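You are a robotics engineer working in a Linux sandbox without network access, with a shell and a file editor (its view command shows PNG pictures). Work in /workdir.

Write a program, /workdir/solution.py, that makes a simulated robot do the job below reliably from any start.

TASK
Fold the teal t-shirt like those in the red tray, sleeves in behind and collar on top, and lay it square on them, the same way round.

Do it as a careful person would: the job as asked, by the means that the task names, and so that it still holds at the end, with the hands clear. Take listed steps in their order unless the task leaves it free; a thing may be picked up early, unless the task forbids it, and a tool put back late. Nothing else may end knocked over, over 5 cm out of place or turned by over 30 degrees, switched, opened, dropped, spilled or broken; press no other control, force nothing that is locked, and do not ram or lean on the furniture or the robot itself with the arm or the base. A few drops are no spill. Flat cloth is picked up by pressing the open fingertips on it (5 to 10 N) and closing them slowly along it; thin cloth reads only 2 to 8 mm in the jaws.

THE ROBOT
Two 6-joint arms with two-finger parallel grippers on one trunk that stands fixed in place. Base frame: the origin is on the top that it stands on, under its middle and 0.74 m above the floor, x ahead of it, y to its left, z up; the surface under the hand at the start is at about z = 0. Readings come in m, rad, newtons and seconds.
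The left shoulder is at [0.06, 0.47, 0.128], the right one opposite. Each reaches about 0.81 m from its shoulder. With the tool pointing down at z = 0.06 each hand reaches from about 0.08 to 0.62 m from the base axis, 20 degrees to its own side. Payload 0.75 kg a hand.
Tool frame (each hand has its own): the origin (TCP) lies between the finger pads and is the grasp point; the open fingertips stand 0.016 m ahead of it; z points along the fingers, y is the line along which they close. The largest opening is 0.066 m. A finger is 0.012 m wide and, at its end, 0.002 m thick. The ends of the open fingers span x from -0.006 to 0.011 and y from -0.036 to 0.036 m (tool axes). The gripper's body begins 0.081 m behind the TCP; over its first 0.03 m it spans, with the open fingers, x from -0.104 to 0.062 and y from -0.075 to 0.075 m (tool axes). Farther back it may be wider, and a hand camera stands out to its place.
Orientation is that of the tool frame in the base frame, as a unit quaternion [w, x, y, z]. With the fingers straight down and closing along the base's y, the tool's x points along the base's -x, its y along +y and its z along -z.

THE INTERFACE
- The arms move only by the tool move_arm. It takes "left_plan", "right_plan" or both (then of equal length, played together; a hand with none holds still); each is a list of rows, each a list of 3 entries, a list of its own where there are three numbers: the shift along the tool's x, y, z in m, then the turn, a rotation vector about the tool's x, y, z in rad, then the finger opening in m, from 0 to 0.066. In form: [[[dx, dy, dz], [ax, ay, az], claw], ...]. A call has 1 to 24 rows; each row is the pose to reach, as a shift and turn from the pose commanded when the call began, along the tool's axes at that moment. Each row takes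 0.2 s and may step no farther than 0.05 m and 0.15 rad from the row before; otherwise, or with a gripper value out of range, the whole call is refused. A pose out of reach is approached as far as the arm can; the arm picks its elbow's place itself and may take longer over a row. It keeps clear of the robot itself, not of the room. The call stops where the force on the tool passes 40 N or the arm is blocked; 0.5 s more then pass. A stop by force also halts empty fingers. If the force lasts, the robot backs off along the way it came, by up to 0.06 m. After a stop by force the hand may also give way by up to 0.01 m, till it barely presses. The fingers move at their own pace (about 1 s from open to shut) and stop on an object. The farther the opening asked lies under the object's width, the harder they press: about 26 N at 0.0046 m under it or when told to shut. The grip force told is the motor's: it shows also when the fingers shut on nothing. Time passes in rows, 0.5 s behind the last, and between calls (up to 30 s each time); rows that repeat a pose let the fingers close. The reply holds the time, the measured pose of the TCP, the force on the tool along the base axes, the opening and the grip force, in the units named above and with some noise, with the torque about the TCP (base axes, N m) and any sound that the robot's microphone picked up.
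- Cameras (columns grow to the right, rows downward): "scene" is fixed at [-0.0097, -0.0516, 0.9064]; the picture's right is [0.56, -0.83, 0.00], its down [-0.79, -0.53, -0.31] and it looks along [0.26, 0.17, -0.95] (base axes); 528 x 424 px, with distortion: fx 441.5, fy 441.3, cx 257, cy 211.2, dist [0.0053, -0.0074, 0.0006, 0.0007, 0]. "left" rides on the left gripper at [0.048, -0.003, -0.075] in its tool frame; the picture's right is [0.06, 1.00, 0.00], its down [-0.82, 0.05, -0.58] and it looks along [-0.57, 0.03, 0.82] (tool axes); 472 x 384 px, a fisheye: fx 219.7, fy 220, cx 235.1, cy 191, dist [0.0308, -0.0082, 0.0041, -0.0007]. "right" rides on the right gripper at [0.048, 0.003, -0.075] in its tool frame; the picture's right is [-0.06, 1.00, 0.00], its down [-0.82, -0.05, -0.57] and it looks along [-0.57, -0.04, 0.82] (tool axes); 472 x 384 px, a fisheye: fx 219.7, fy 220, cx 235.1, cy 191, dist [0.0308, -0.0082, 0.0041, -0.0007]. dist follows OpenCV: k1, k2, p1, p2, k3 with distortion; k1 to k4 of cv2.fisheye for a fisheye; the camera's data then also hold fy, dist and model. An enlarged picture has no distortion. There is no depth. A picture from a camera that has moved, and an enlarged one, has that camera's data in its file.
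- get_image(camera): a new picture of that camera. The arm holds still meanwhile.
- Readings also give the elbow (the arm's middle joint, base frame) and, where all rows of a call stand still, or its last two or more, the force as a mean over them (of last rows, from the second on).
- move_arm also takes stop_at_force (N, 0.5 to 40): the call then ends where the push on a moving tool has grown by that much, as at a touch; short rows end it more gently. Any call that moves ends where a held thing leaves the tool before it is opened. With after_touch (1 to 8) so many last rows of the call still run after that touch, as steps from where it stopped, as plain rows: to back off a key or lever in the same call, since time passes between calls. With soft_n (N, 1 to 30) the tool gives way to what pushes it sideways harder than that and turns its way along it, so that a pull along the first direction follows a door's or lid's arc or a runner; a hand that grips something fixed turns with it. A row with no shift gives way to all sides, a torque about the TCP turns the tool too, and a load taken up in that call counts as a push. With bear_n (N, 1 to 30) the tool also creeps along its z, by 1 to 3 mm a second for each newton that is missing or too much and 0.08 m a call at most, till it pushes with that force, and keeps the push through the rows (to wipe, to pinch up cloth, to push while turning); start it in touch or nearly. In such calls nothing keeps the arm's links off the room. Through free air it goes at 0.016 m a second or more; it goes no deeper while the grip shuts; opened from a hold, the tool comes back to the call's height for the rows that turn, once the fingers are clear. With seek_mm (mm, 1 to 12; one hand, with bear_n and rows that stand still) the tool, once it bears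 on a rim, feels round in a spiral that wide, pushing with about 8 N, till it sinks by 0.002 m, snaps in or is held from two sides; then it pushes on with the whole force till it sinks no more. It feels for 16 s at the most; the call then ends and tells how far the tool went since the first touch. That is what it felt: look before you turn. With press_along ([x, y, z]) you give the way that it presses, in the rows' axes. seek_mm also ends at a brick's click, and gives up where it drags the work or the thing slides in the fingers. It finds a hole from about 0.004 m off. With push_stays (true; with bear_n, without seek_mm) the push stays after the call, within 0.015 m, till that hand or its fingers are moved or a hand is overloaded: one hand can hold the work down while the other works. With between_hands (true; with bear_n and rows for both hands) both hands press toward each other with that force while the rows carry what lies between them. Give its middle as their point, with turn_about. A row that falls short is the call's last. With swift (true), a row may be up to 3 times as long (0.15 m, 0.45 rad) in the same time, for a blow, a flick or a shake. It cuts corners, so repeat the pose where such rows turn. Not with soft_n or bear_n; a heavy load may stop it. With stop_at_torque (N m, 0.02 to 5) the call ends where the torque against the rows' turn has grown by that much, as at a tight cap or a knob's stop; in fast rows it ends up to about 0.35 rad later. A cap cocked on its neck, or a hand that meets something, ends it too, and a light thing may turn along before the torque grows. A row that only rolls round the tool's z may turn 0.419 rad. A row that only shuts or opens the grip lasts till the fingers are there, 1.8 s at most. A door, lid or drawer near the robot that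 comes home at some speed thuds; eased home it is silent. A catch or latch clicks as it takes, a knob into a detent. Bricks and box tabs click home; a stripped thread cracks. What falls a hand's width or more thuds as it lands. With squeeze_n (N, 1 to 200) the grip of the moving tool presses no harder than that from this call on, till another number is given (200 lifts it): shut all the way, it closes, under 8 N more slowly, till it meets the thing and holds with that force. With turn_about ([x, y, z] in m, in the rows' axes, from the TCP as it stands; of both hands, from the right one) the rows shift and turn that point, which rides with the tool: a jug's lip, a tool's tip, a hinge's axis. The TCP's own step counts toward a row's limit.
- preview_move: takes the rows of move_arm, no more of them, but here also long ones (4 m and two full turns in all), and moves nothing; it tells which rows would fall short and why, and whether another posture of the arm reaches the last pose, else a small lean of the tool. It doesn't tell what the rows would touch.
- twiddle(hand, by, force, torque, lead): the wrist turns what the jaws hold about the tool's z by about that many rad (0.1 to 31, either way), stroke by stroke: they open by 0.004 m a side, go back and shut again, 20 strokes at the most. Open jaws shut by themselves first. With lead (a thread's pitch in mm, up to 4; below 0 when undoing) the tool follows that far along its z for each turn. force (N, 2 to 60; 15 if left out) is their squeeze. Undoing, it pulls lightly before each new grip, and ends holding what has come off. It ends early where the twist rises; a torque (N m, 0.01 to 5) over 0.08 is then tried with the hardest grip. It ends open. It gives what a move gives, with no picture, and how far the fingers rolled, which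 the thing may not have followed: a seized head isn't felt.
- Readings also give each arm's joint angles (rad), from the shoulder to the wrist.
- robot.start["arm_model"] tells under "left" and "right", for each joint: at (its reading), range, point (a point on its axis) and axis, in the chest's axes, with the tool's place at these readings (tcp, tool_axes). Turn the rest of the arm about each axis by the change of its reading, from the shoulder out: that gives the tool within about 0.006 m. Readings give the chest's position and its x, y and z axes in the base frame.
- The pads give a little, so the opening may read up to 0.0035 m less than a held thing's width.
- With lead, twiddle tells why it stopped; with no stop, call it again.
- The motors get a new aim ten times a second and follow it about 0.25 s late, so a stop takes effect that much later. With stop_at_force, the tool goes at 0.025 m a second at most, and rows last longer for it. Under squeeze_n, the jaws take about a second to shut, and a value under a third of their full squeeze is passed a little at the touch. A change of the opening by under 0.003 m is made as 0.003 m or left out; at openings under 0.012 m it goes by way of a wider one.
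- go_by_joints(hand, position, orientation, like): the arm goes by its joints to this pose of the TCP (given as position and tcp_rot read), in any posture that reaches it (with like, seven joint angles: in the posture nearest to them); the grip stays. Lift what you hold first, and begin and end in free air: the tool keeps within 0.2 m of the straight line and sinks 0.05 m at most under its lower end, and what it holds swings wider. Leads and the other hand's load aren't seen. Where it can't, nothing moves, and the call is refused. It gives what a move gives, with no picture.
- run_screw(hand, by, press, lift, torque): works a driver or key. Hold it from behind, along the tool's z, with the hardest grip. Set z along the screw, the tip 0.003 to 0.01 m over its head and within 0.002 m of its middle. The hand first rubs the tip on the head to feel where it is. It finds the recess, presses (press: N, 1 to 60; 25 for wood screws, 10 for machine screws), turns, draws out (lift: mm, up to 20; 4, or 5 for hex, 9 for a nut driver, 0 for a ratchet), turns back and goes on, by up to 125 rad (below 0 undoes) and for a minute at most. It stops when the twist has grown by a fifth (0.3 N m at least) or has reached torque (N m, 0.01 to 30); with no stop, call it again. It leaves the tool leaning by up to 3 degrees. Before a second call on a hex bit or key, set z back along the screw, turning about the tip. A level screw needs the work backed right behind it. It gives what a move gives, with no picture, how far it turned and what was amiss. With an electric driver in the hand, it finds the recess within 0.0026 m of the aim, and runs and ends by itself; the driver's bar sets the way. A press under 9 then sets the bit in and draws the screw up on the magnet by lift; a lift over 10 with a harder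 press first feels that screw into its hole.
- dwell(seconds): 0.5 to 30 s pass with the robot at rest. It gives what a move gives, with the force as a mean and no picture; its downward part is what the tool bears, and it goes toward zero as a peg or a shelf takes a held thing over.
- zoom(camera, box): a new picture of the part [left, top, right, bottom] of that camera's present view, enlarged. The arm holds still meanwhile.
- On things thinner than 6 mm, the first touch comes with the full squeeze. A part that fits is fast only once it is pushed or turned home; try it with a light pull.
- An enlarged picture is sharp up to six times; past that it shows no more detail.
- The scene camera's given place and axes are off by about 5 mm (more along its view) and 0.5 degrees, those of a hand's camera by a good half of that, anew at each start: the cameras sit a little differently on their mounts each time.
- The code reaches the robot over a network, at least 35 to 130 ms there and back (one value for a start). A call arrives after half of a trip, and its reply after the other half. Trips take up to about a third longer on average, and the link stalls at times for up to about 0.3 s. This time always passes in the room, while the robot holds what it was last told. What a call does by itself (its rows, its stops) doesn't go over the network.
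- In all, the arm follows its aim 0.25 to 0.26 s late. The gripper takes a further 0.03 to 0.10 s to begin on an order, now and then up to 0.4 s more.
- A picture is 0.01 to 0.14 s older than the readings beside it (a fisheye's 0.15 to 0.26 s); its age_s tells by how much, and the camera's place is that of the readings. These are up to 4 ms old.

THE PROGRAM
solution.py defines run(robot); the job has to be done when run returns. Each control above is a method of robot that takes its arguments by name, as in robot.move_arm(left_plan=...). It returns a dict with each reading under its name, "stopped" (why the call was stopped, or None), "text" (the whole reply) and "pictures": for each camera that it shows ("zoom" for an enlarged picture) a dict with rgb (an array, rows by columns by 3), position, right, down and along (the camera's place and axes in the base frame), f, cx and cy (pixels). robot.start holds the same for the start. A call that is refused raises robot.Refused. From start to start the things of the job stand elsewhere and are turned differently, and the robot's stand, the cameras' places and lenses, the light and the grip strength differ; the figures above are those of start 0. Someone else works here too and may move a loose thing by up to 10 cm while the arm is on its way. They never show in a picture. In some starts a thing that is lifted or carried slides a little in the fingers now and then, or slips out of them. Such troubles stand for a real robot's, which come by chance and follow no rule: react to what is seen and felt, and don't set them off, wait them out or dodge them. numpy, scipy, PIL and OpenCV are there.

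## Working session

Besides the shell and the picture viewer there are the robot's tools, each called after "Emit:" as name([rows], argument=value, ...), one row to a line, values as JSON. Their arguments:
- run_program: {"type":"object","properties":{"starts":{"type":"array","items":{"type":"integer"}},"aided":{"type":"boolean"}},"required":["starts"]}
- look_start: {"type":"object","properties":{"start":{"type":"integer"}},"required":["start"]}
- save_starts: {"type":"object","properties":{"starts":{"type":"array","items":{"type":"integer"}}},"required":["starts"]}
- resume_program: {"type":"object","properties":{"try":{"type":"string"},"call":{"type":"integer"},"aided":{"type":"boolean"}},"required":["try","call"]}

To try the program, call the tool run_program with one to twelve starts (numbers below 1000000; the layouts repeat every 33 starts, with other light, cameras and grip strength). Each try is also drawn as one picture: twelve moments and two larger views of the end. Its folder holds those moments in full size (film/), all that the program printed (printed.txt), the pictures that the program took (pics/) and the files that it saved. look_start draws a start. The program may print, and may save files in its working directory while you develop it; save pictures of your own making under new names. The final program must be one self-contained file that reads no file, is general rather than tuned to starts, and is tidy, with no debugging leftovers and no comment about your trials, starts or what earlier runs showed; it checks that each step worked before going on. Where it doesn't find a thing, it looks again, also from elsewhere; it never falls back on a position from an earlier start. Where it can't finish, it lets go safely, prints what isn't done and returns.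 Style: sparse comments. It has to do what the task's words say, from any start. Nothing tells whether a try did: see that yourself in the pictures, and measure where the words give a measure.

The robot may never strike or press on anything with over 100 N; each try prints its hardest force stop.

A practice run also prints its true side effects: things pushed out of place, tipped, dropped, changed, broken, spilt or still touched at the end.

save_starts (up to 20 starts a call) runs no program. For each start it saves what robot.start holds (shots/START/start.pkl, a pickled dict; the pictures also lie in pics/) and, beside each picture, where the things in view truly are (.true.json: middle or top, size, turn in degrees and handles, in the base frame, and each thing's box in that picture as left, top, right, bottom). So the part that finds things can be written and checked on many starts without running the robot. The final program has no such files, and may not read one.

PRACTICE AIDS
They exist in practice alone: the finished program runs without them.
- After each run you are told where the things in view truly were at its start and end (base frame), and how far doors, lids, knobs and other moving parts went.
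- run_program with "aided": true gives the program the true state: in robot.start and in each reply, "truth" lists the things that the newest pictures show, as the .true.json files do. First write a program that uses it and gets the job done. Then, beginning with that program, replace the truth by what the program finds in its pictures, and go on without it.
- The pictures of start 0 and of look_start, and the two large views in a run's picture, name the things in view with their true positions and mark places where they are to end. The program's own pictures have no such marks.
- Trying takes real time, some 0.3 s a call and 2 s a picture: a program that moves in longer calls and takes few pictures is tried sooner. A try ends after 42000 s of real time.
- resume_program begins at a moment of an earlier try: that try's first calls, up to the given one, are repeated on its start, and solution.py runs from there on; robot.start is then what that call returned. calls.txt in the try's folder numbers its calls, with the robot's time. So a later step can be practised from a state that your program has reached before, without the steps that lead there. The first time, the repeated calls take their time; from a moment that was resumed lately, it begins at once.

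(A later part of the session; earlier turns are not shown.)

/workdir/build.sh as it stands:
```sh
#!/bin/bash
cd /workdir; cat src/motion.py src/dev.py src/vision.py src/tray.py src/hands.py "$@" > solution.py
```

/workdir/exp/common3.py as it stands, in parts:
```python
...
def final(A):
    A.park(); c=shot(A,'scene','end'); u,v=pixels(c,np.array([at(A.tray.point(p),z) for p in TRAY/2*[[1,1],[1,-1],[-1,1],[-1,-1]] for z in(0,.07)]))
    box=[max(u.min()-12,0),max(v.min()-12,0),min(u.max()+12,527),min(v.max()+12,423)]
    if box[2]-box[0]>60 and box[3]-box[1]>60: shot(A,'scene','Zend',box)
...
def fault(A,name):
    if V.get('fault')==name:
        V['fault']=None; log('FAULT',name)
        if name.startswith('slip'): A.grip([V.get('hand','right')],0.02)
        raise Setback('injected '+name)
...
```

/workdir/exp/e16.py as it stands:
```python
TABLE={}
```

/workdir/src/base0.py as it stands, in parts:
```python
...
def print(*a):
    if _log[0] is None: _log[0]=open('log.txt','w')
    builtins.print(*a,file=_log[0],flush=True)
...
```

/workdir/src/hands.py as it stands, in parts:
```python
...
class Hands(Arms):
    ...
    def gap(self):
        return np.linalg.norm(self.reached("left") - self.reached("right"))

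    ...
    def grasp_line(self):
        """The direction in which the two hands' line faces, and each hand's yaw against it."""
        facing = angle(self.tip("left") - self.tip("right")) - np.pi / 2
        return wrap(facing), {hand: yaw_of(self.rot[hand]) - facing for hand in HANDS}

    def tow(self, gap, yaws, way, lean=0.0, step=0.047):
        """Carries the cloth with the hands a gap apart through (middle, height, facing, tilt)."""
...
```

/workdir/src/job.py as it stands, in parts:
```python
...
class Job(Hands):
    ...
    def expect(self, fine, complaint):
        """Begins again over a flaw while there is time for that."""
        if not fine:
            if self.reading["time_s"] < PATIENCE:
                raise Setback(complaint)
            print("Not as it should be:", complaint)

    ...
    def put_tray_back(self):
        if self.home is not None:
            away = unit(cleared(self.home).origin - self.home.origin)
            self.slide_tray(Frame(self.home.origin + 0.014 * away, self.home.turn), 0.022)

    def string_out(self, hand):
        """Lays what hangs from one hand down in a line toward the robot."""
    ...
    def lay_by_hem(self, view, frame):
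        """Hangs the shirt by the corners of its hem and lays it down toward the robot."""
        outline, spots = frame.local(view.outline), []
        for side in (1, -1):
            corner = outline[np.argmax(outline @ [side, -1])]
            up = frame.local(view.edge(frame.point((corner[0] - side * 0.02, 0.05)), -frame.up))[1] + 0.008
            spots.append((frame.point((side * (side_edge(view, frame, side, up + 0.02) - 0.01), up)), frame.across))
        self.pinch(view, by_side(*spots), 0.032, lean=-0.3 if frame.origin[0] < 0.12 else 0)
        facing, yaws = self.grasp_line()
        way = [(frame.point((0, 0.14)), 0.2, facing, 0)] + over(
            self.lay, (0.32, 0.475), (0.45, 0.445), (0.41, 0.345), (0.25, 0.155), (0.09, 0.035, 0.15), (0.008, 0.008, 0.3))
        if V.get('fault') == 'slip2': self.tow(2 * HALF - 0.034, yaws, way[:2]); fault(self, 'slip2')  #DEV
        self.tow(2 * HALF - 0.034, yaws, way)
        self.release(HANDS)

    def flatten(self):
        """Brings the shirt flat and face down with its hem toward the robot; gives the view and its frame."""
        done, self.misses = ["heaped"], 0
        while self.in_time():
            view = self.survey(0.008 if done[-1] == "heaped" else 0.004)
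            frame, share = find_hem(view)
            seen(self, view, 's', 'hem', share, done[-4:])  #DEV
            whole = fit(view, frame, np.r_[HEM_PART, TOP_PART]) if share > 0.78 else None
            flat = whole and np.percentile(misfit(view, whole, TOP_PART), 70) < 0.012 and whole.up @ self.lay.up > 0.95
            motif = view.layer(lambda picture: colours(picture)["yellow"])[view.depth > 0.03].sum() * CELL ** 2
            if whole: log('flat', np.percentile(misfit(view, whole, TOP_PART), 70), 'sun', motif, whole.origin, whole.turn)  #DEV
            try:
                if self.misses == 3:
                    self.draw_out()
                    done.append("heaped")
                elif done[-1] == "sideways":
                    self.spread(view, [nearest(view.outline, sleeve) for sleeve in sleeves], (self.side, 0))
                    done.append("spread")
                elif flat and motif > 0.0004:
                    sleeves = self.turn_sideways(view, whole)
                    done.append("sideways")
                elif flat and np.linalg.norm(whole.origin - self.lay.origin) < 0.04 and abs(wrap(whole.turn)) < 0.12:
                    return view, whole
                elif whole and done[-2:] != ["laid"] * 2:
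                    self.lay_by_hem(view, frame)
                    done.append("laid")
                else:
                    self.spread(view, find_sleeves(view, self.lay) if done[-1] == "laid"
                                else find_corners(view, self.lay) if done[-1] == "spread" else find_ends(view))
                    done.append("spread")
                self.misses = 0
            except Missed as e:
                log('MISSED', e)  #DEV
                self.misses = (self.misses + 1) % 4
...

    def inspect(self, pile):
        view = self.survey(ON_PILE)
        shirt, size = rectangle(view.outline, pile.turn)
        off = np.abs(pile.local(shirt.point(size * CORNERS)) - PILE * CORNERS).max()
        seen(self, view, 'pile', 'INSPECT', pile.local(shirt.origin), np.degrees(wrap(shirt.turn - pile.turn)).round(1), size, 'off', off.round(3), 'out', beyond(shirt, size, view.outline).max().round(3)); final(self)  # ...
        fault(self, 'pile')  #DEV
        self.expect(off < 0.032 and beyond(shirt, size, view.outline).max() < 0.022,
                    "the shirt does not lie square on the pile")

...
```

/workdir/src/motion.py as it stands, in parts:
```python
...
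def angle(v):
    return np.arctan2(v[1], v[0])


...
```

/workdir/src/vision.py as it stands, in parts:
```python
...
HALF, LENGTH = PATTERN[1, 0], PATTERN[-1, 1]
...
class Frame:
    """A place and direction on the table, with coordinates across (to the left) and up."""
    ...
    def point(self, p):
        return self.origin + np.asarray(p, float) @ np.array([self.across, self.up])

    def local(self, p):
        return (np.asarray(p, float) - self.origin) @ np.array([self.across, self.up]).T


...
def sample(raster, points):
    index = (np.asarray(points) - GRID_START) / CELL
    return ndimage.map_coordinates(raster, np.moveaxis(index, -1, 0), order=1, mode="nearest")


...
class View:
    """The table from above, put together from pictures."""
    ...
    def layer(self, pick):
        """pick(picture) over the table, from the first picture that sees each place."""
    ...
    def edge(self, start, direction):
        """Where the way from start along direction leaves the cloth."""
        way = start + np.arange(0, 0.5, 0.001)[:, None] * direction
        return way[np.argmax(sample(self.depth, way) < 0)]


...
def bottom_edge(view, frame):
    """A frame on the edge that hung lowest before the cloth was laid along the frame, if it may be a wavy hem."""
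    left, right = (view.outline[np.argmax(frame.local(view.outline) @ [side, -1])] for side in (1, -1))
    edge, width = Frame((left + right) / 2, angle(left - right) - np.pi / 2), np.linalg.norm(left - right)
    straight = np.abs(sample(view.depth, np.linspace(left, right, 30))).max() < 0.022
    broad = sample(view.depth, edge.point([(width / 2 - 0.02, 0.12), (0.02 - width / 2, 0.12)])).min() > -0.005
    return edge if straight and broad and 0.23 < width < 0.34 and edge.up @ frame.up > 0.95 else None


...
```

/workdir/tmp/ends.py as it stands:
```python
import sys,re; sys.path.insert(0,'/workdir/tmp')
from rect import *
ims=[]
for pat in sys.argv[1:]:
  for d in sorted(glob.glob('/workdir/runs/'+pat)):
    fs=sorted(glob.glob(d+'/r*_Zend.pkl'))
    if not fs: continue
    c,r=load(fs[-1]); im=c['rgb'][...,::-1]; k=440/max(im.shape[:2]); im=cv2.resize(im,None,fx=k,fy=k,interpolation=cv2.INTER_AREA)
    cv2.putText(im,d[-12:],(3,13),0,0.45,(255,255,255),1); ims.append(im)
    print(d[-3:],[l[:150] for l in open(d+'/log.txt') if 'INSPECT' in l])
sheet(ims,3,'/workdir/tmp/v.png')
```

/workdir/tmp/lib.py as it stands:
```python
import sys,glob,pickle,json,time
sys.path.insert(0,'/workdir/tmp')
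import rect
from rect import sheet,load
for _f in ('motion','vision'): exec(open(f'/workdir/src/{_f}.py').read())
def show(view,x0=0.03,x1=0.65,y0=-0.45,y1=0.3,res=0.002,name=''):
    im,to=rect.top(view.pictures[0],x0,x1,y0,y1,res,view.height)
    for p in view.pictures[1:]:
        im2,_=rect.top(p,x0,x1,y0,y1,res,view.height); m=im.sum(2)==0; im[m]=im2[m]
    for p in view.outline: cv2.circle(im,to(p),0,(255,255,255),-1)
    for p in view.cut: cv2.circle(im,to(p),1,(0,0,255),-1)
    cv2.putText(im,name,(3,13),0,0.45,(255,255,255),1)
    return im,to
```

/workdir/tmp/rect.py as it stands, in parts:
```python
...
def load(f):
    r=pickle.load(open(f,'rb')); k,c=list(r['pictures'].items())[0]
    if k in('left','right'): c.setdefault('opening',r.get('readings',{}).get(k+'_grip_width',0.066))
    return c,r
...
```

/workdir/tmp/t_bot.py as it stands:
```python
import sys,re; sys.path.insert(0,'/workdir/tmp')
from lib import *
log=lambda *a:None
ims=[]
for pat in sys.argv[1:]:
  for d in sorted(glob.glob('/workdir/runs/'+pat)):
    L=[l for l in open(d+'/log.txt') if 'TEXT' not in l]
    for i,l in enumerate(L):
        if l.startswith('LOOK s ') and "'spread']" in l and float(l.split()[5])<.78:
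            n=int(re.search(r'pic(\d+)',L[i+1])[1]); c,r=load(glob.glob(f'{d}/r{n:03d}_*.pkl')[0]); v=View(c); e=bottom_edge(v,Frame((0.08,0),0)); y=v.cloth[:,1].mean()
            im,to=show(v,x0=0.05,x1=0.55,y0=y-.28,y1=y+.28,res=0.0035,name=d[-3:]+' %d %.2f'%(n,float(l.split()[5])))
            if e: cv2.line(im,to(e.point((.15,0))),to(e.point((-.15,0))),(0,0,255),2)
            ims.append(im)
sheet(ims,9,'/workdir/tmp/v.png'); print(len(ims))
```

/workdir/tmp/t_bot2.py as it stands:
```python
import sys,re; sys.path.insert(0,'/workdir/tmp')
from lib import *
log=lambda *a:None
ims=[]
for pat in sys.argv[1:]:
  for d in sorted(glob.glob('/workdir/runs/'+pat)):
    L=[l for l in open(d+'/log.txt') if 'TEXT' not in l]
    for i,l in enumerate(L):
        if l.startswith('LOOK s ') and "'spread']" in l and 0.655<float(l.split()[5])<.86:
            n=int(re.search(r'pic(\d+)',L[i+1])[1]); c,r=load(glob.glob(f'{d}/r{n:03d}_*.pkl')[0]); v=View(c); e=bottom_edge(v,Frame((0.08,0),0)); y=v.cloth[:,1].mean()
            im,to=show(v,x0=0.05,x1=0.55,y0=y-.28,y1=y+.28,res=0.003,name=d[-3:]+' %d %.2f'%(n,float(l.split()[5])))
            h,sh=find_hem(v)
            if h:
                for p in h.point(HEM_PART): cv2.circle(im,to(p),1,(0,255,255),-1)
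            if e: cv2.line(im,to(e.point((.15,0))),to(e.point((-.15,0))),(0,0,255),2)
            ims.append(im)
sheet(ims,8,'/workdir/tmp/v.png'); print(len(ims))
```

View /workdir/tmp/v.png

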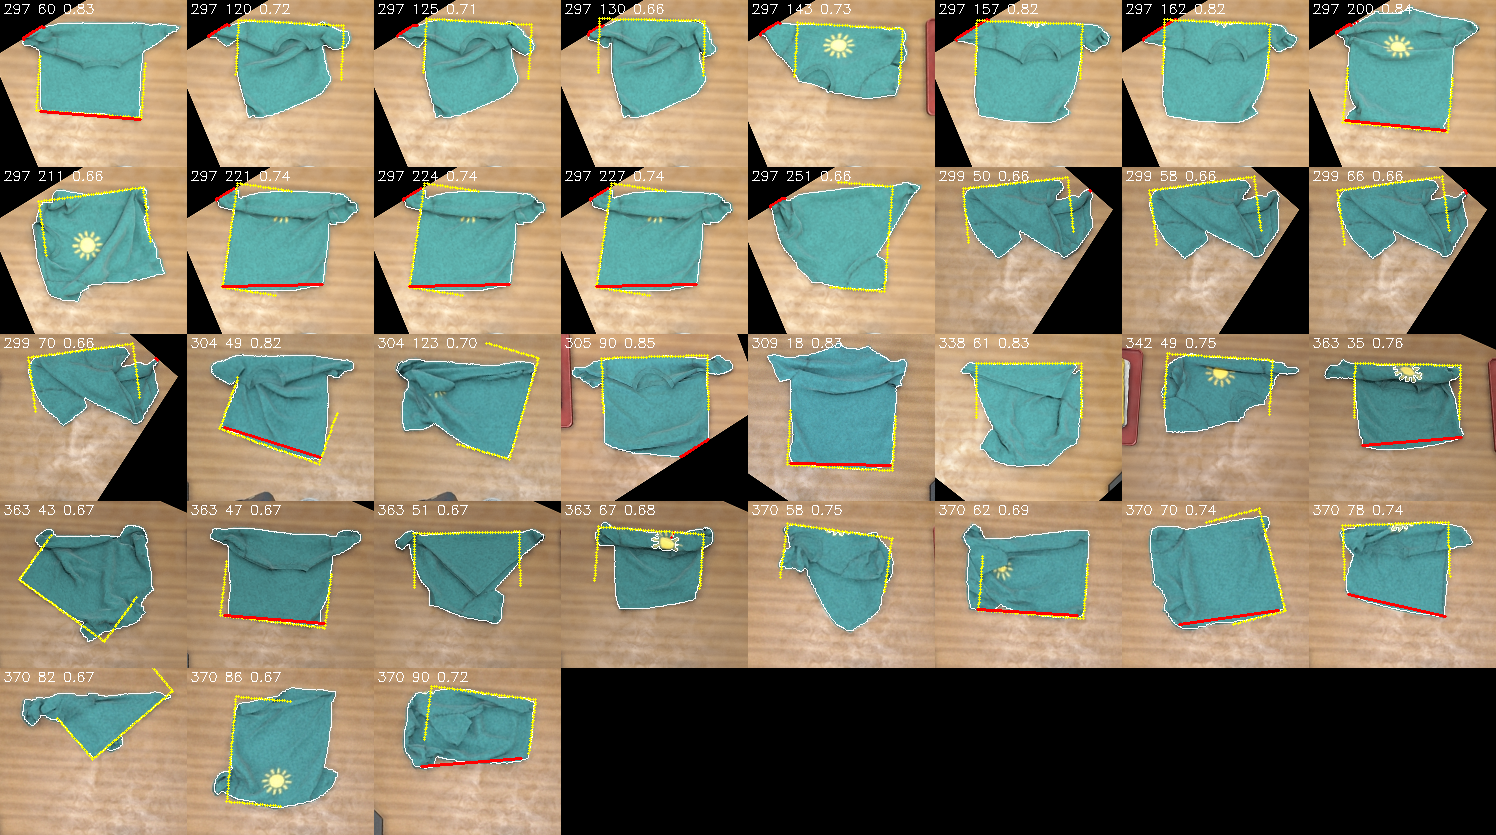

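```bash
cd /workdir; python3 - <<'E'
s=open('src/vision.py').read()
s=s.replace("np.linspace(left, right, 30))).max() < 0.022","np.linspace(left, right, 30))).max() < 0.026").replace("0.23 < width < 0.34","0.21 < width < 0.34")
open('src/vision.py','w').write(s)
s=open('src/job.py').read()
s=s.replace("""                elif whole and done[-2:] != ["laid"] * 2:
                    self.lay_by_hem(view, frame)
""","""                elif (bottom or whole) and done[-2:] != ["laid"] * 2:
                    self.lay_by_hem(view, bottom or frame)
""")
s=s.replace("""            motif = view.layer(""","""            plain = whole and frame.up @ self.lay.up > 0.9 or share > 0.9
            bottom = bottom_edge(view, self.lay) if done[-1] == "spread" and not plain else None
            motif = view.layer(""")
s=s.replace("""        facing, yaws = self.grasp_line()
""","""        gap, (facing, yaws) = min(2 * HALF - 0.034, self.gap() + 0.03), self.grasp_line()
""")
s=s.replace("self.tow(2 * HALF - 0.034, yaws, way)","self.tow(gap, yaws, way)")
open('src/job.py','w').write(s)
E
rm -f tmp/v.png; python3 tmp/t_bot2.py '02[012]_*'; python3 - <<'E'
import re,glob,numpy as np
# distance between the hem spots in ordinary hem holds
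G=[]
for d in sorted(glob.glob('/workdir/runs/02[12]_*')):
    L=[l for l in open(d+'/log.txt') if 'TEXT' not in l]
    for i,l in enumerate(L):
        if l.startswith('flat 0.1'):
            m=[x for x in L[i:i+12] if 'n=1 ' in x and '| r' in x and '| l' in x]
            if m: p=np.array(re.findall(r'[lr] \[([-\d.]+), ([-\d.]+), [\d.]+',m[0]),float); G.append(round(1000*np.linalg.norm(p[0]-p[1])))
print(G)
E
```

```text
35
[291, 276, 276, 266, 290, 291, 288, 265, 275, 308, 299, 291, 284, 292, 287, 308, 290, 294, 300, 287, 292, 293, 291, 305, 295]
```

View /workdir/tmp/v.png

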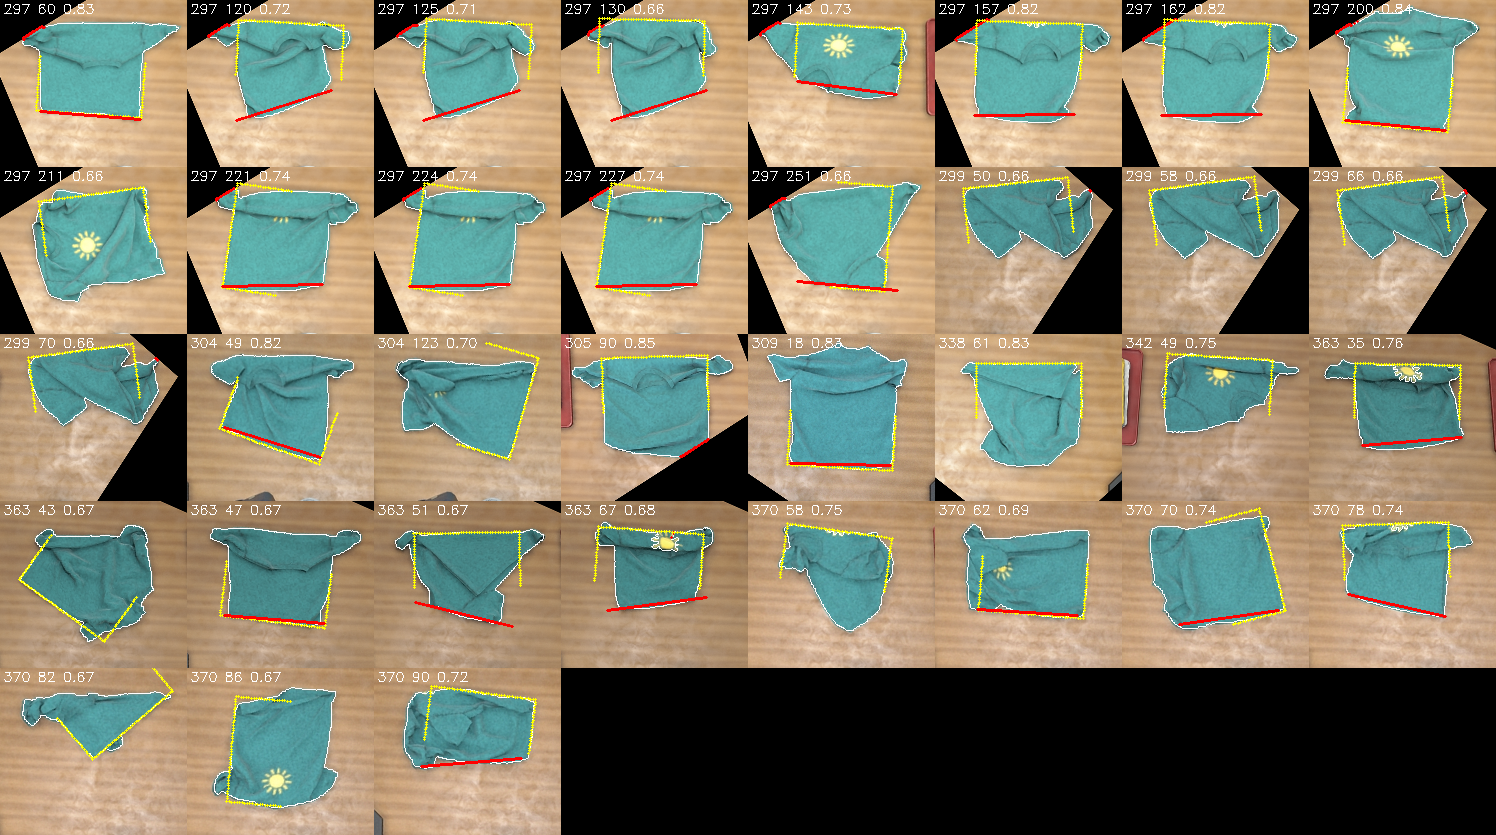

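```bash
cd /workdir; python3 - <<'E'
s=open('src/vision.py').read()
s=s.replace("""    broad = sample(view.depth, edge.point([(width / 2 - 0.02, 0.12), (0.02 - width / 2, 0.12)])).min() > -0.005
    return edge if straight and broad and""","""    sides = sample(view.depth, edge.point([(side * width / 2, up) for side in (1, -1) for up in (0.04, 0.08, 0.12)]))
    return edge if straight and np.abs(sides - 0.008).max() < 0.028 and""")
open('src/vision.py','w').write(s)
E
sed -i 's/res=0.0035/res=0.004/; s/ims,9/ims,11/; s/<.78:/<.86:/' tmp/t_bot.py; rm -f tmp/v.png; python3 tmp/t_bot.py '02[012]_*'
```

```text
61
```

View /workdir/tmp/v.png

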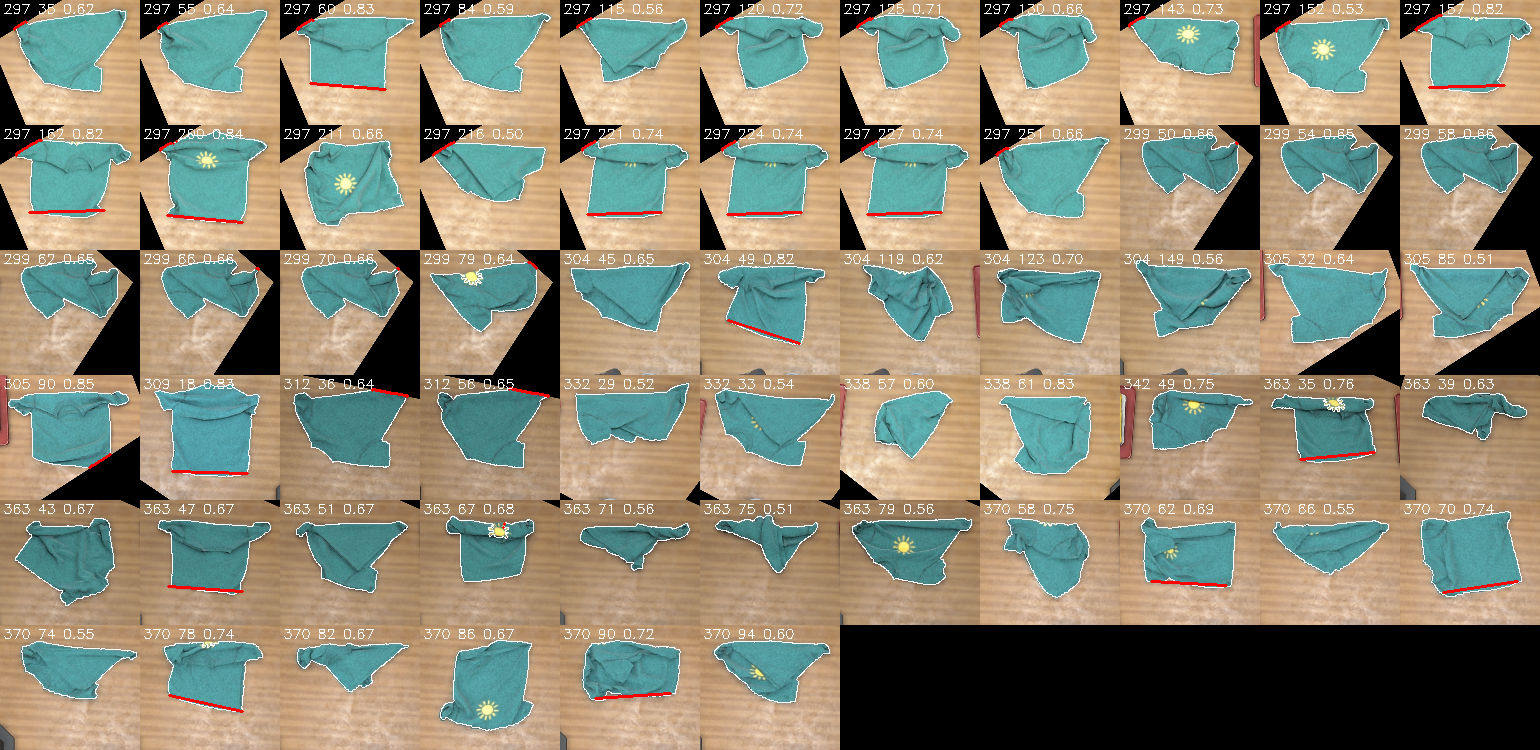

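```bash
cd /workdir; python3 - <<'E'
import sys; sys.path.insert(0,'/workdir/tmp')
from lib import *
for s,n in ((363,67),(297,120),(305,90),(363,51),(297,251),(297,143),(297,152),(363,79),(332,29),(305,85),(304,149)):
    c,r=load(glob.glob(f'runs/02[012]_start{s}/r{n:03d}_*.pkl')[0]); view=View(c); frame=Frame((0.08,0),0)
    left, right = (view.outline[np.argmax(frame.local(view.outline) @ [side, -1])] for side in (1, -1))
    edge, width = Frame((left + right) / 2, angle(left - right) - np.pi / 2), np.linalg.norm(left - right)
    print(s,n,round(width,3),round(edge.up[0],3),np.abs(sample(view.depth, np.linspace(left, right, 30))).max().round(3),sample(view.depth, edge.point([(side * width / 2, up) for side in (1, -1) for up in (0.04, 0.08, 0.12)])).round(3))
E
```

```text
363 67 0.224 0.992 0.01 [0.007 0.006 0.002 0.018 0.032 0.04 ]
297 120 0.226 0.954 0.016 [-0.002 -0.003 -0.005  0.033  0.044  0.049]
305 90 0.304 0.999 0.046 [0.006 0.004 0.003 0.003 0.007 0.007]
363 51 0.214 0.97 0.009 [ 0.009  0.035  0.066  0.001 -0.002 -0.017]
297 251 0.215 0.996 0.009 [ 0.028  0.058  0.083  0.006  0.    -0.014]
297 143 0.292 0.992 0.025 [0.023 0.051 0.054 0.004 0.001 0.014]
297 152 0.309 0.971 0.035 [ 0.021  0.048  0.071 -0.001 -0.011 -0.02 ]
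363 79 0.286 0.978 0.042 [ 0.027  0.056  0.052 -0.008 -0.021 -0.012]
332 29 0.299 0.997 0.021 [0.024 0.041 0.05  0.021 0.042 0.066]
305 85 0.322 0.964 0.035 [-0.006 -0.014 -0.033  0.014  0.041  0.069]
304 149 0.217 0.977 0.01 [ 0.004  0.001 -0.025  0.028  0.059  0.09 ]
```

```bash
cd /workdir; python3 - <<'E'
s=open('src/vision.py').read()
s=s.replace("np.abs(sides - 0.008).max() < 0.028","np.abs(sides - 0.012).max() < 0.033")
open('src/vision.py','w').write(s)
s=open('src/job.py').read()
s=s.replace("""self.home.turn), 0.022)
""","""self.home.turn), 0.022)
            self.inspect(self.tray, 0.044)
""")
s=s.replace("def inspect(self, pile):","def inspect(self, pile, limit=0.032):").replace("self.expect(off < 0.032 and","self.expect(off < limit and")
s=s.replace("; final(self)  #DEV\n        fault(self, 'pile')","  #DEV\n        if limit < 0.04: final(self)  #DEV\n        fault(self, 'pile')")
open('src/job.py','w').write(s)
E
./build.sh src/job.py exp/common3.py exp/e16.py; timeout 560 python3 tmp/fake.py 1 0 13 2>&1 | tail -20; grep -E "^LOOK|SETB|GAVE" /tmp/fk/0/log.txt | cut -c1-130; cp -r src old/src026
```

```text
1 ok 228 short: [] 0 roll (np.float64(1.41), 'left', [0.14, -0.03, 0.06], 81) bend (np.float64(0.32), 'right', [0.17, -0.17, 0.04], 150)
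0 ok 425 short: [] 0 roll (np.float64(2.71), 'right', [0.18, 0.18, 0.38], 149) bend (np.float64(0.31), 'left', [0.18, 0.17, 0.04], 289)
13 ok 231 short: [] 0 roll (np.float64(1.62), 'left', [0.3, 0.4, 0.11], 221) bend (np.float64(0.33), 'right', [0.17, -0.17, 0.04], 152)
LOOK s 0.0274 1 hem 0.0 ['heaped'] {'top_z': 0.111, 'lies_open': 0.21}
LOOK s 0.1049 1 hem 0.9973209 ['heaped', 'spread'] {'top_z': 0.111, 'lies_open': 0.21}
LOOK s 0.1459 1 hem 0.9972579 ['heaped', 'spread', 'laid'] {'top_z': 0.111, 'lies_open': 0.21}
LOOK s 0.084 1 hem 0.71773577 ['heaped', 'spread', 'laid', 'sideways'] {'top_z': 0.111, 'lies_open': 0.21}
LOOK s 0.1046 1 hem 0.9973209 ['spread', 'laid', 'sideways', 'spread'] {'top_z': 0.111, 'lies_open': 0.21}
LOOK s 0.1459 1 hem 0.9972579 ['laid', 'sideways', 'spread', 'laid'] {'top_z': 0.111, 'lies_open': 0.21}
LOOK f 0.121 1 {'top_z': 0.111, 'lies_open': 0.21}
LOOK f 0.0738 1 {'top_z': 0.111, 'lies_open': 0.21}
LOOK folded 0.0426 1 bundle [0.273 0.085] -0.9 [0.18  0.234] 0.01 -0.011 0.0035 {'top_z': 0.111, 'lies_open': 0.21}
LOOK bundle 0.0426 1 {'top_z': 0.111, 'lies_open': 0.21}
LOOK pile 0.0425 1 INSPECT [0.002 0.004] -0.0 [0.184 0.226] off 0.004 out 0.002 {'top_z': 0.111, 'lies_open': 0.21}
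LOOK pile 0.0428 1 INSPECT [0.005 0.006] -0.1 [0.185 0.227] off 0.008 out 0.002 {'top_z': 0.111, 'lies_open': 0.21}
```

Emit:
run_program(starts=[462,469,477,463,465,467,470,472,475,478,482,490])

```text
start 462: the program ran to its end; ended at 446 s after 315 calls; force stops 0; side effects: none; picture: runs/026_start462/film.png
truly, at the start (base frame, m): teal t-shirt middle [0.205, 0.037, 0.032], its own corners (two of the hem, then the upper outer ends) [[0.126, 0.032, 0.001], [0.198, 0.041, 0.001], [0.255, -0.061, 0.001], [0.149, 0.114, 0.001]], the middle of its top edge [0.289, 0.015, 0.005], 21% lying open; folded yellow t-shirt middle [0.162, -0.238, 0.035], turned -97.0 degrees; folded white t-shirt middle [0.161, -0.24, 0.014], turned -99.0 degrees; red linen tray middle [0.16, -0.234, 0.007], turned -98.0 degrees
truly, at the end (base frame, m): teal t-shirt middle [0.153, -0.246, 0.059], its own corners (two of the hem, then the upper outer ends) [[0.24, -0.222, 0.055], [0.228, -0.289, 0.055], [0.166, -0.274, 0.06], [0.136, -0.183, 0.058]], the middle of its top edge [0.27, -0.252, 0.047], 31% lying open; folded yellow t-shirt middle [0.163, -0.246, 0.035], turned -99.0 degrees; folded white t-shirt middle [0.161, -0.248, 0.014], turned -101.0 degrees; red linen tray middle [0.165, -0.243, 0.007], turned -100.0 degrees

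start 469: the program ran to its end; ended at 848 s after 589 calls; force stops 0; side effects: none; picture: runs/026_start469/film.png
truly, at the start (base frame, m): teal t-shirt middle [0.22, 0.065, 0.032], its own corners (two of the hem, then the upper outer ends) [[0.146, 0.093, 0.001], [0.216, 0.071, 0.001], [0.226, -0.045, 0.001], [0.201, 0.158, 0.001]], the middle of its top edge [0.288, 0.011, 0.005], 21% lying open; folded yellow t-shirt middle [0.189, -0.217, 0.035], turned -77.0 degrees; folded white t-shirt middle [0.188, -0.208, 0.014], turned -79.0 degrees; red linen tray middle [0.186, -0.215, 0.007], turned -78.0 degrees
truly, at the end (base frame, m): teal t-shirt middle [0.18, -0.2, 0.06], its own corners (two of the hem, then the upper outer ends) [[0.251, -0.141, 0.061], [0.258, -0.224, 0.051], [0.215, -0.247, 0.054], [0.129, -0.141, 0.066]], the middle of its top edge [0.299, -0.169, 0.047], 29% lying open; folded yellow t-shirt middle [0.198, -0.202, 0.035], turned -78.0 degrees; folded white t-shirt middle [0.197, -0.191, 0.014], turned -81.0 degrees; red linen tray middle [0.195, -0.198, 0.007], turned -79.0 degrees
Setback: the shirt does not lie square on the pile

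start 477: the program ran to its end; ended at 459 s after 307 calls; force stops 0; side effects: none; picture: runs/026_start477/film.png
truly, at the start (base frame, m): teal t-shirt middle [0.225, 0.056, 0.032], its own corners (two of the hem, then the upper outer ends) [[0.146, 0.062, 0.001], [0.219, 0.06, 0.001], [0.261, -0.049, 0.001], [0.182, 0.14, 0.001]], the middle of its top edge [0.305, 0.022, 0.005], 21% lying open; folded yellow t-shirt middle [0.185, -0.22, 0.035], turned -78.0 degrees; folded white t-shirt middle [0.184, -0.21, 0.014], turned -80.0 degrees; red linen tray middle [0.182, -0.217, 0.007], turned -79.0 degrees
truly, at the end (base frame, m): teal t-shirt middle [0.187, -0.195, 0.058], its own corners (two of the hem, then the upper outer ends) [[0.262, -0.134, 0.054], [0.276, -0.206, 0.056], [0.201, -0.293, 0.05], [0.169, -0.177, 0.059]], the middle of its top edge [0.298, -0.173, 0.049], 30% lying open; folded yellow t-shirt middle [0.174, -0.199, 0.035], turned -84.0 degrees; folded white t-shirt middle [0.175, -0.192, 0.014], turned -87.0 degrees; red linen tray middle [0.194, -0.195, 0.007], turned -83.0 degrees

start 463: the program ran to its end; ended at 578 s after 450 calls; force stops 0; side effects: none; picture: runs/026_start463/film.png
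truly, at the start (base frame, m): teal t-shirt middle [0.224, -0.034, 0.032], its own corners (two of the hem, then the upper outer ends) [[0.303, -0.045, 0.001], [0.23, -0.038, 0.001], [0.195, 0.073, 0.001], [0.263, -0.12, 0.001]], the middle of its top edge [0.147, 0.005, 0.005], 20% lying open; folded yellow t-shirt middle [0.33, 0.279, 0.035], turned 94.0 degrees; folded white t-shirt middle [0.329, 0.274, 0.014], turned 91.0 degrees; red linen tray middle [0.333, 0.276, 0.007], turned 93.0 degrees
truly, at the end (base frame, m): teal t-shirt middle [0.344, 0.283, 0.058], its own corners (two of the hem, then the upper outer ends) [[0.265, 0.252, 0.053], [0.269, 0.336, 0.056], [0.32, 0.334, 0.062], [0.328, 0.226, 0.063]], the middle of its top edge [0.222, 0.271, 0.044], 31% lying open; red linen tray middle [0.322, 0.281, 0.007], turned 96.0 degrees
Setback: the shirt does not lie square on the pile

start 465: the program ran to its end; ended at 240 s after 185 calls; force stops 0; side effects: none; picture: runs/026_start465/film.png
truly, at the start (base frame, m): teal t-shirt middle [0.356, -0.089, 0.032], its own corners (two of the hem, then the upper outer ends) [[0.435, -0.082, 0.001], [0.363, -0.093, 0.001], [0.303, 0.007, 0.001], [0.414, -0.164, 0.001]], the middle of its top edge [0.272, -0.07, 0.005], 21% lying open; folded yellow t-shirt middle [0.35, 0.29, 0.035], turned 109.0 degrees; folded white t-shirt middle [0.352, 0.284, 0.014], turned 106.0 degrees; red linen tray middle [0.354, 0.288, 0.007], turned 107.0 degrees
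truly, at the end (base frame, m): teal t-shirt middle [0.363, 0.281, 0.058], its own corners (two of the hem, then the upper outer ends) [[0.286, 0.222, 0.055], [0.263, 0.284, 0.054], [0.326, 0.381, 0.056], [0.425, 0.225, 0.059]], the middle of its top edge [0.261, 0.236, 0.048], 31% lying open; folded yellow t-shirt middle [0.355, 0.276, 0.035], turned 111.0 degrees; folded white t-shirt middle [0.357, 0.272, 0.014], turned 108.0 degrees; red linen tray middle [0.359, 0.274, 0.007], turned 110.0 degrees

start 467: the program ran to its end; ended at 406 s after 293 calls; force stops 0; side effects: none; picture: runs/026_start467/film.png
truly, at the start (base frame, m): teal t-shirt middle [0.417, -0.047, 0.032], its own corners (two of the hem, then the upper outer ends) [[0.495, -0.032, 0.001], [0.424, -0.049, 0.001], [0.356, 0.045, 0.001], [0.481, -0.116, 0.001]], the middle of its top edge [0.331, -0.034, 0.005], 21% lying open; folded yellow t-shirt middle [0.359, 0.266, 0.035], turned 97.0 degrees; folded white t-shirt middle [0.359, 0.258, 0.014], turned 95.0 degrees; red linen tray middle [0.362, 0.263, 0.007], turned 96.0 degrees
truly, at the end (base frame, m): teal t-shirt middle [0.363, 0.268, 0.058], its own corners (two of the hem, then the upper outer ends) [[0.284, 0.222, 0.057], [0.278, 0.29, 0.053], [0.328, 0.321, 0.059], [0.392, 0.205, 0.056]], the middle of its top edge [0.247, 0.244, 0.044], 29% lying open; folded yellow t-shirt middle [0.363, 0.269, 0.035], turned 103.0 degrees; folded white t-shirt middle [0.364, 0.26, 0.014], turned 100.0 degrees; red linen tray middle [0.355, 0.264, 0.007], turned 98.0 degrees
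Setback: the cloth slipped or an arm was stopped

start 470: the program ran to its end; ended at 241 s after 185 calls; force stops 0; side effects: none; picture: runs/026_start470/film.png
truly, at the start (base frame, m): teal t-shirt middle [0.415, 0.014, 0.032], its own corners (two of the hem, then the upper outer ends) [[0.486, 0.05, 0.001], [0.423, 0.014, 0.001], [0.331, 0.085, 0.001], [0.496, -0.035, 0.001]], the middle of its top edge [0.329, 0.002, 0.005], 20% lying open; folded yellow t-shirt middle [0.41, 0.31, 0.035], turned 93.0 degrees; folded white t-shirt middle [0.41, 0.305, 0.014], turned 91.0 degrees; red linen tray middle [0.413, 0.307, 0.007], turned 92.0 degrees
truly, at the end (base frame, m): teal t-shirt middle [0.414, 0.298, 0.058], its own corners (two of the hem, then the upper outer ends) [[0.347, 0.277, 0.054], [0.349, 0.333, 0.055], [0.41, 0.328, 0.059], [0.401, 0.25, 0.059]], the middle of its top edge [0.295, 0.288, 0.044], 31% lying open; red linen tray middle [0.407, 0.296, 0.007], turned 87.0 degrees

start 472: the program ran to its end; ended at 252 s after 200 calls; force stops 0; side effects: none; picture: runs/026_start472/film.png
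truly, at the start (base frame, m): teal t-shirt middle [0.356, -0.061, 0.032], its own corners (two of the hem, then the upper outer ends) [[0.434, -0.045, 0.001], [0.364, -0.063, 0.001], [0.293, 0.03, 0.001], [0.422, -0.129, 0.001]], the middle of its top edge [0.27, -0.05, 0.005], 20% lying open; folded yellow t-shirt middle [0.416, 0.268, 0.035], turned 85.0 degrees; folded white t-shirt middle [0.417, 0.269, 0.014], turned 82.0 degrees; red linen tray middle [0.418, 0.265, 0.007], turned 84.0 degrees
truly, at the end (base frame, m): teal t-shirt middle [0.427, 0.266, 0.057], its own corners (two of the hem, then the upper outer ends) [[0.351, 0.249, 0.06], [0.372, 0.308, 0.057], [0.426, 0.34, 0.063], [0.417, 0.184, 0.054]], the middle of its top edge [0.307, 0.282, 0.047], 32% lying open; folded yellow t-shirt middle [0.408, 0.271, 0.035], turned 86.0 degrees; folded white t-shirt middle [0.409, 0.272, 0.014], turned 83.0 degrees; red linen tray middle [0.409, 0.268, 0.007], turned 84.0 degrees

start 475: the program ran to its end; ended at 445 s after 303 calls; force stops 0; side effects: none; picture: runs/026_start475/film.png
truly, at the start (base frame, m): teal t-shirt middle [0.326, -0.056, 0.032], its own corners (two of the hem, then the upper outer ends) [[0.404, -0.072, 0.001], [0.331, -0.061, 0.001], [0.303, 0.052, 0.001], [0.36, -0.145, 0.001]], the middle of its top edge [0.25, -0.013, 0.005], 21% lying open; folded yellow t-shirt middle [0.422, 0.282, 0.035], turned 76.0 degrees; folded white t-shirt middle [0.424, 0.28, 0.014], turned 73.0 degrees; red linen tray middle [0.424, 0.279, 0.007], turned 75.0 degrees
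truly, at the end (base frame, m): teal t-shirt middle [0.411, 0.269, 0.058], its own corners (two of the hem, then the upper outer ends) [[0.331, 0.267, 0.054], [0.35, 0.337, 0.055], [0.383, 0.279, 0.056], [0.375, 0.231, 0.059]], the middle of its top edge [0.306, 0.311, 0.047], 30% lying open; folded yellow t-shirt middle [0.412, 0.274, 0.035], turned 71.0 degrees; folded white t-shirt middle [0.414, 0.268, 0.014], turned 69.0 degrees; red linen tray middle [0.41, 0.27, 0.007], turned 69.0 degrees

start 478: the program ran to its end; ended at 229 s after 178 calls; force stops 0; side effects: none; picture: runs/026_start478/film.png
truly, at the start (base frame, m): teal t-shirt middle [0.374, -0.125, 0.032], its own corners (two of the hem, then the upper outer ends) [[0.452, -0.11, 0.001], [0.381, -0.127, 0.001], [0.313, -0.033, 0.001], [0.438, -0.194, 0.001]], the middle of its top edge [0.288, -0.113, 0.005], 20% lying open; folded yellow t-shirt middle [0.392, 0.202, 0.035], turned 89.0 degrees; folded white t-shirt middle [0.393, 0.201, 0.014], turned 86.0 degrees; red linen tray middle [0.394, 0.199, 0.007], turned 87.0 degrees
truly, at the end (base frame, m): teal t-shirt middle [0.387, 0.203, 0.056], its own corners (two of the hem, then the upper outer ends) [[0.305, 0.182, 0.055], [0.325, 0.261, 0.055], [0.388, 0.251, 0.059], [0.393, 0.181, 0.063]], the middle of its top edge [0.269, 0.211, 0.026], 32% lying open; folded yellow t-shirt middle [0.393, 0.197, 0.035], turned 88.0 degrees; red linen tray middle [0.384, 0.194, 0.007], turned 86.0 degrees; folded white t-shirt middle [0.394, 0.196, 0.014], turned 85.0 degrees

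start 482: the program ran to its end; ended at 248 s after 179 calls; force stops 0; side effects: none; picture: runs/026_start482/film.png
truly, at the start (base frame, m): teal t-shirt middle [0.332, -0.044, 0.032], its own corners (two of the hem, then the upper outer ends) [[0.411, -0.039, 0.001], [0.339, -0.048, 0.001], [0.282, 0.054, 0.001], [0.388, -0.121, 0.001]], the middle of its top edge [0.248, -0.023, 0.005], 21% lying open; folded yellow t-shirt middle [0.414, 0.298, 0.035], turned 117.0 degrees; folded white t-shirt middle [0.418, 0.299, 0.014], turned 114.0 degrees; red linen tray middle [0.418, 0.297, 0.007], turned 115.0 degrees
truly, at the end (base frame, m): teal t-shirt middle [0.412, 0.307, 0.057], its own corners (two of the hem, then the upper outer ends) [[0.366, 0.254, 0.058], [0.325, 0.328, 0.058], [0.366, 0.325, 0.051], [0.427, 0.208, 0.058]], the middle of its top edge [0.302, 0.255, 0.045], 31% lying open; red linen tray middle [0.405, 0.301, 0.007], turned 120.0 degrees

start 490: the program ran to its end; ended at 298 s after 203 calls; force stops 0; side effects: none; picture: runs/026_start490/film.png
truly, at the start (base frame, m): teal t-shirt middle [0.324, 0.049, 0.032], its own corners (two of the hem, then the upper outer ends) [[0.398, 0.077, 0.001], [0.331, 0.048, 0.001], [0.248, 0.129, 0.001], [0.399, -0.008, 0.001]], the middle of its top edge [0.237, 0.046, 0.005], 21% lying open; folded yellow t-shirt middle [0.425, 0.376, 0.035], turned 67.0 degrees; folded white t-shirt middle [0.427, 0.367, 0.014], turned 65.0 degrees; red linen tray middle [0.426, 0.372, 0.007], turned 66.0 degrees
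truly, at the end (base frame, m): teal t-shirt middle [0.433, 0.368, 0.059], its own corners (two of the hem, then the upper outer ends) [[0.339, 0.372, 0.057], [0.38, 0.431, 0.055], [0.455, 0.43, 0.062], [0.417, 0.292, 0.061]], the middle of its top edge [0.319, 0.403, 0.047], 29% lying open; folded yellow t-shirt middle [0.428, 0.375, 0.035], turned 66.0 degrees; folded white t-shirt middle [0.43, 0.366, 0.014], turned 63.0 degrees; red linen tray middle [0.429, 0.371, 0.007], turned 65.0 degrees
```

```bash
cd /workdir; rm -f tmp/v.png; sed -i 's/sheet(ims,3/sheet(ims,4/; s/k=440/k=390/; s/l\[:150\]/l[27:110]/' tmp/ends.py; python3 tmp/ends.py '026_*'; for d in runs/026_*; do echo $d $(tail -30 $d/log.txt | grep -o 't=[0-9.]* w=[0-9]*' | tail -1); grep -E "MISSED|SETB|GAVE" $d/log.txt | cut -c1-120; done
```

```text
462 ['[ 0.001 -0.005] 3.8 [0.212 0.213] off 0.019 out 0.01 {}\n', '[-0.011  0.002] 5.6 [0.215 0.21 ] off 0.034 out 0.009 {}\n']
463 ['[-0.012 -0.005] -9.9 [0.207 0.209] off 0.037 out 0.012 {}\n', '[-0.     0.008] -5.2 [0.197 0.226] off 0.017 out 0.012 {}\n', '[-0.   -0.01] -3.2 [0.196 0.222] off 0.018 out 0.01 {}\n']
465 ['[-0.005 -0.002] -0.8 [0.21  0.209] off 0.017 out 0.013 {}\n', '[-0.008  0.005] 3.5 [0.209 0.208] off 0.024 out 0.01 {}\n']
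467 ['[-0.003 -0.002] -0.3 [0.188 0.22 ] off 0.005 out 0.011 {}\n', '[-0.008  0.004] 0.9 [0.191 0.22 ] off 0.01 out 0.012 {}\n']
469 ['[-0.018  0.006] -3.0 [0.206 0.173] off 0.038 out 0.045 {}\n', '[-0.01  -0.018] 3.1 [0.198 0.221] off 0.026 out 0.008 {}\n', '[0.    0.029] 0.9 [0.197 0.212] off 0.038 out 0.012 {}\n']
470 ['[-0.002 -0.   ] 0.6 [0.201 0.224] off 0.009 out 0.013 {}\n', '[-0.01   0.006] 2.1 [0.2   0.224] off 0.02 out 0.012 {}\n']
472 ['[-0.008 -0.009] -5.4 [0.206 0.219] off 0.026 out 0.013 {}\n', '[-0.001 -0.01 ] -6.6 [0.207 0.219] off 0.026 out 0.013 {}\n']
475 ['[-0.001  0.003] -3.3 [0.201 0.213] off 0.015 out 0.01 {}\n', '[-0.002  0.011] -0.7 [0.201 0.211] off 0.019 out 0.011 {}\n']
477 ['[ 0.006 -0.003] 3.1 [0.209 0.208] off 0.021 out 0.008 {}\n', '[-0.006 -0.002] 2.2 [0.211 0.207] off 0.02 out 0.01 {}\n']
478 ['[-0.006  0.008] -2.6 [0.215 0.222] off 0.024 out 0.014 {}\n', '[-0.002  0.007] 0.5 [0.213 0.223] off 0.015 out 0.013 {}\n']
482 ['[-0.007 -0.002] -7.7 [0.194 0.216] off 0.023 out 0.011 {}\n', '[-0.017  0.016] -6.1 [0.194 0.216] off 0.032 out 0.01 {}\n']
490 ['[0.002 0.002] -1.2 [0.19  0.219] off 0.007 out 0.015 {}\n', '[0.001 0.004] -1.6 [0.189 0.213] off 0.012 out 0.013 {}\n']
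runs/026_start462 t=445.4 w=7149
runs/026_start463 t=577.8 w=10088
SETBACK the shirt does not lie square on the pile 262.4 None
MISSED the fingers shut on nothing
runs/026_start465 t=240.3 w=4063
runs/026_start467 t=405.6 w=8010
SETBACK the cloth slipped or an arm was stopped 65.7 stopped in row 14 (right hand): the held thing left the tool; the c
MISSED an arm was stopped on its way to the cloth
runs/026_start469 t=847.9 w=11869
SETBACK the shirt does not lie square on the pile 390.7 None
runs/026_start470 t=240.5 w=3852
MISSED an arm was stopped on its way to the cloth
runs/026_start472 t=251.9 w=3972
runs/026_start475 t=444.9 w=9745
MISSED the fingers shut on nothing
MISSED the fingers shut on nothing
MISSED the fingers shut on nothing
runs/026_start477 t=458.1 w=6892
runs/026_start478 t=229.1 w=4050
runs/026_start482 t=247.8 w=4349
runs/026_start490 t=297.3 w=5266
```

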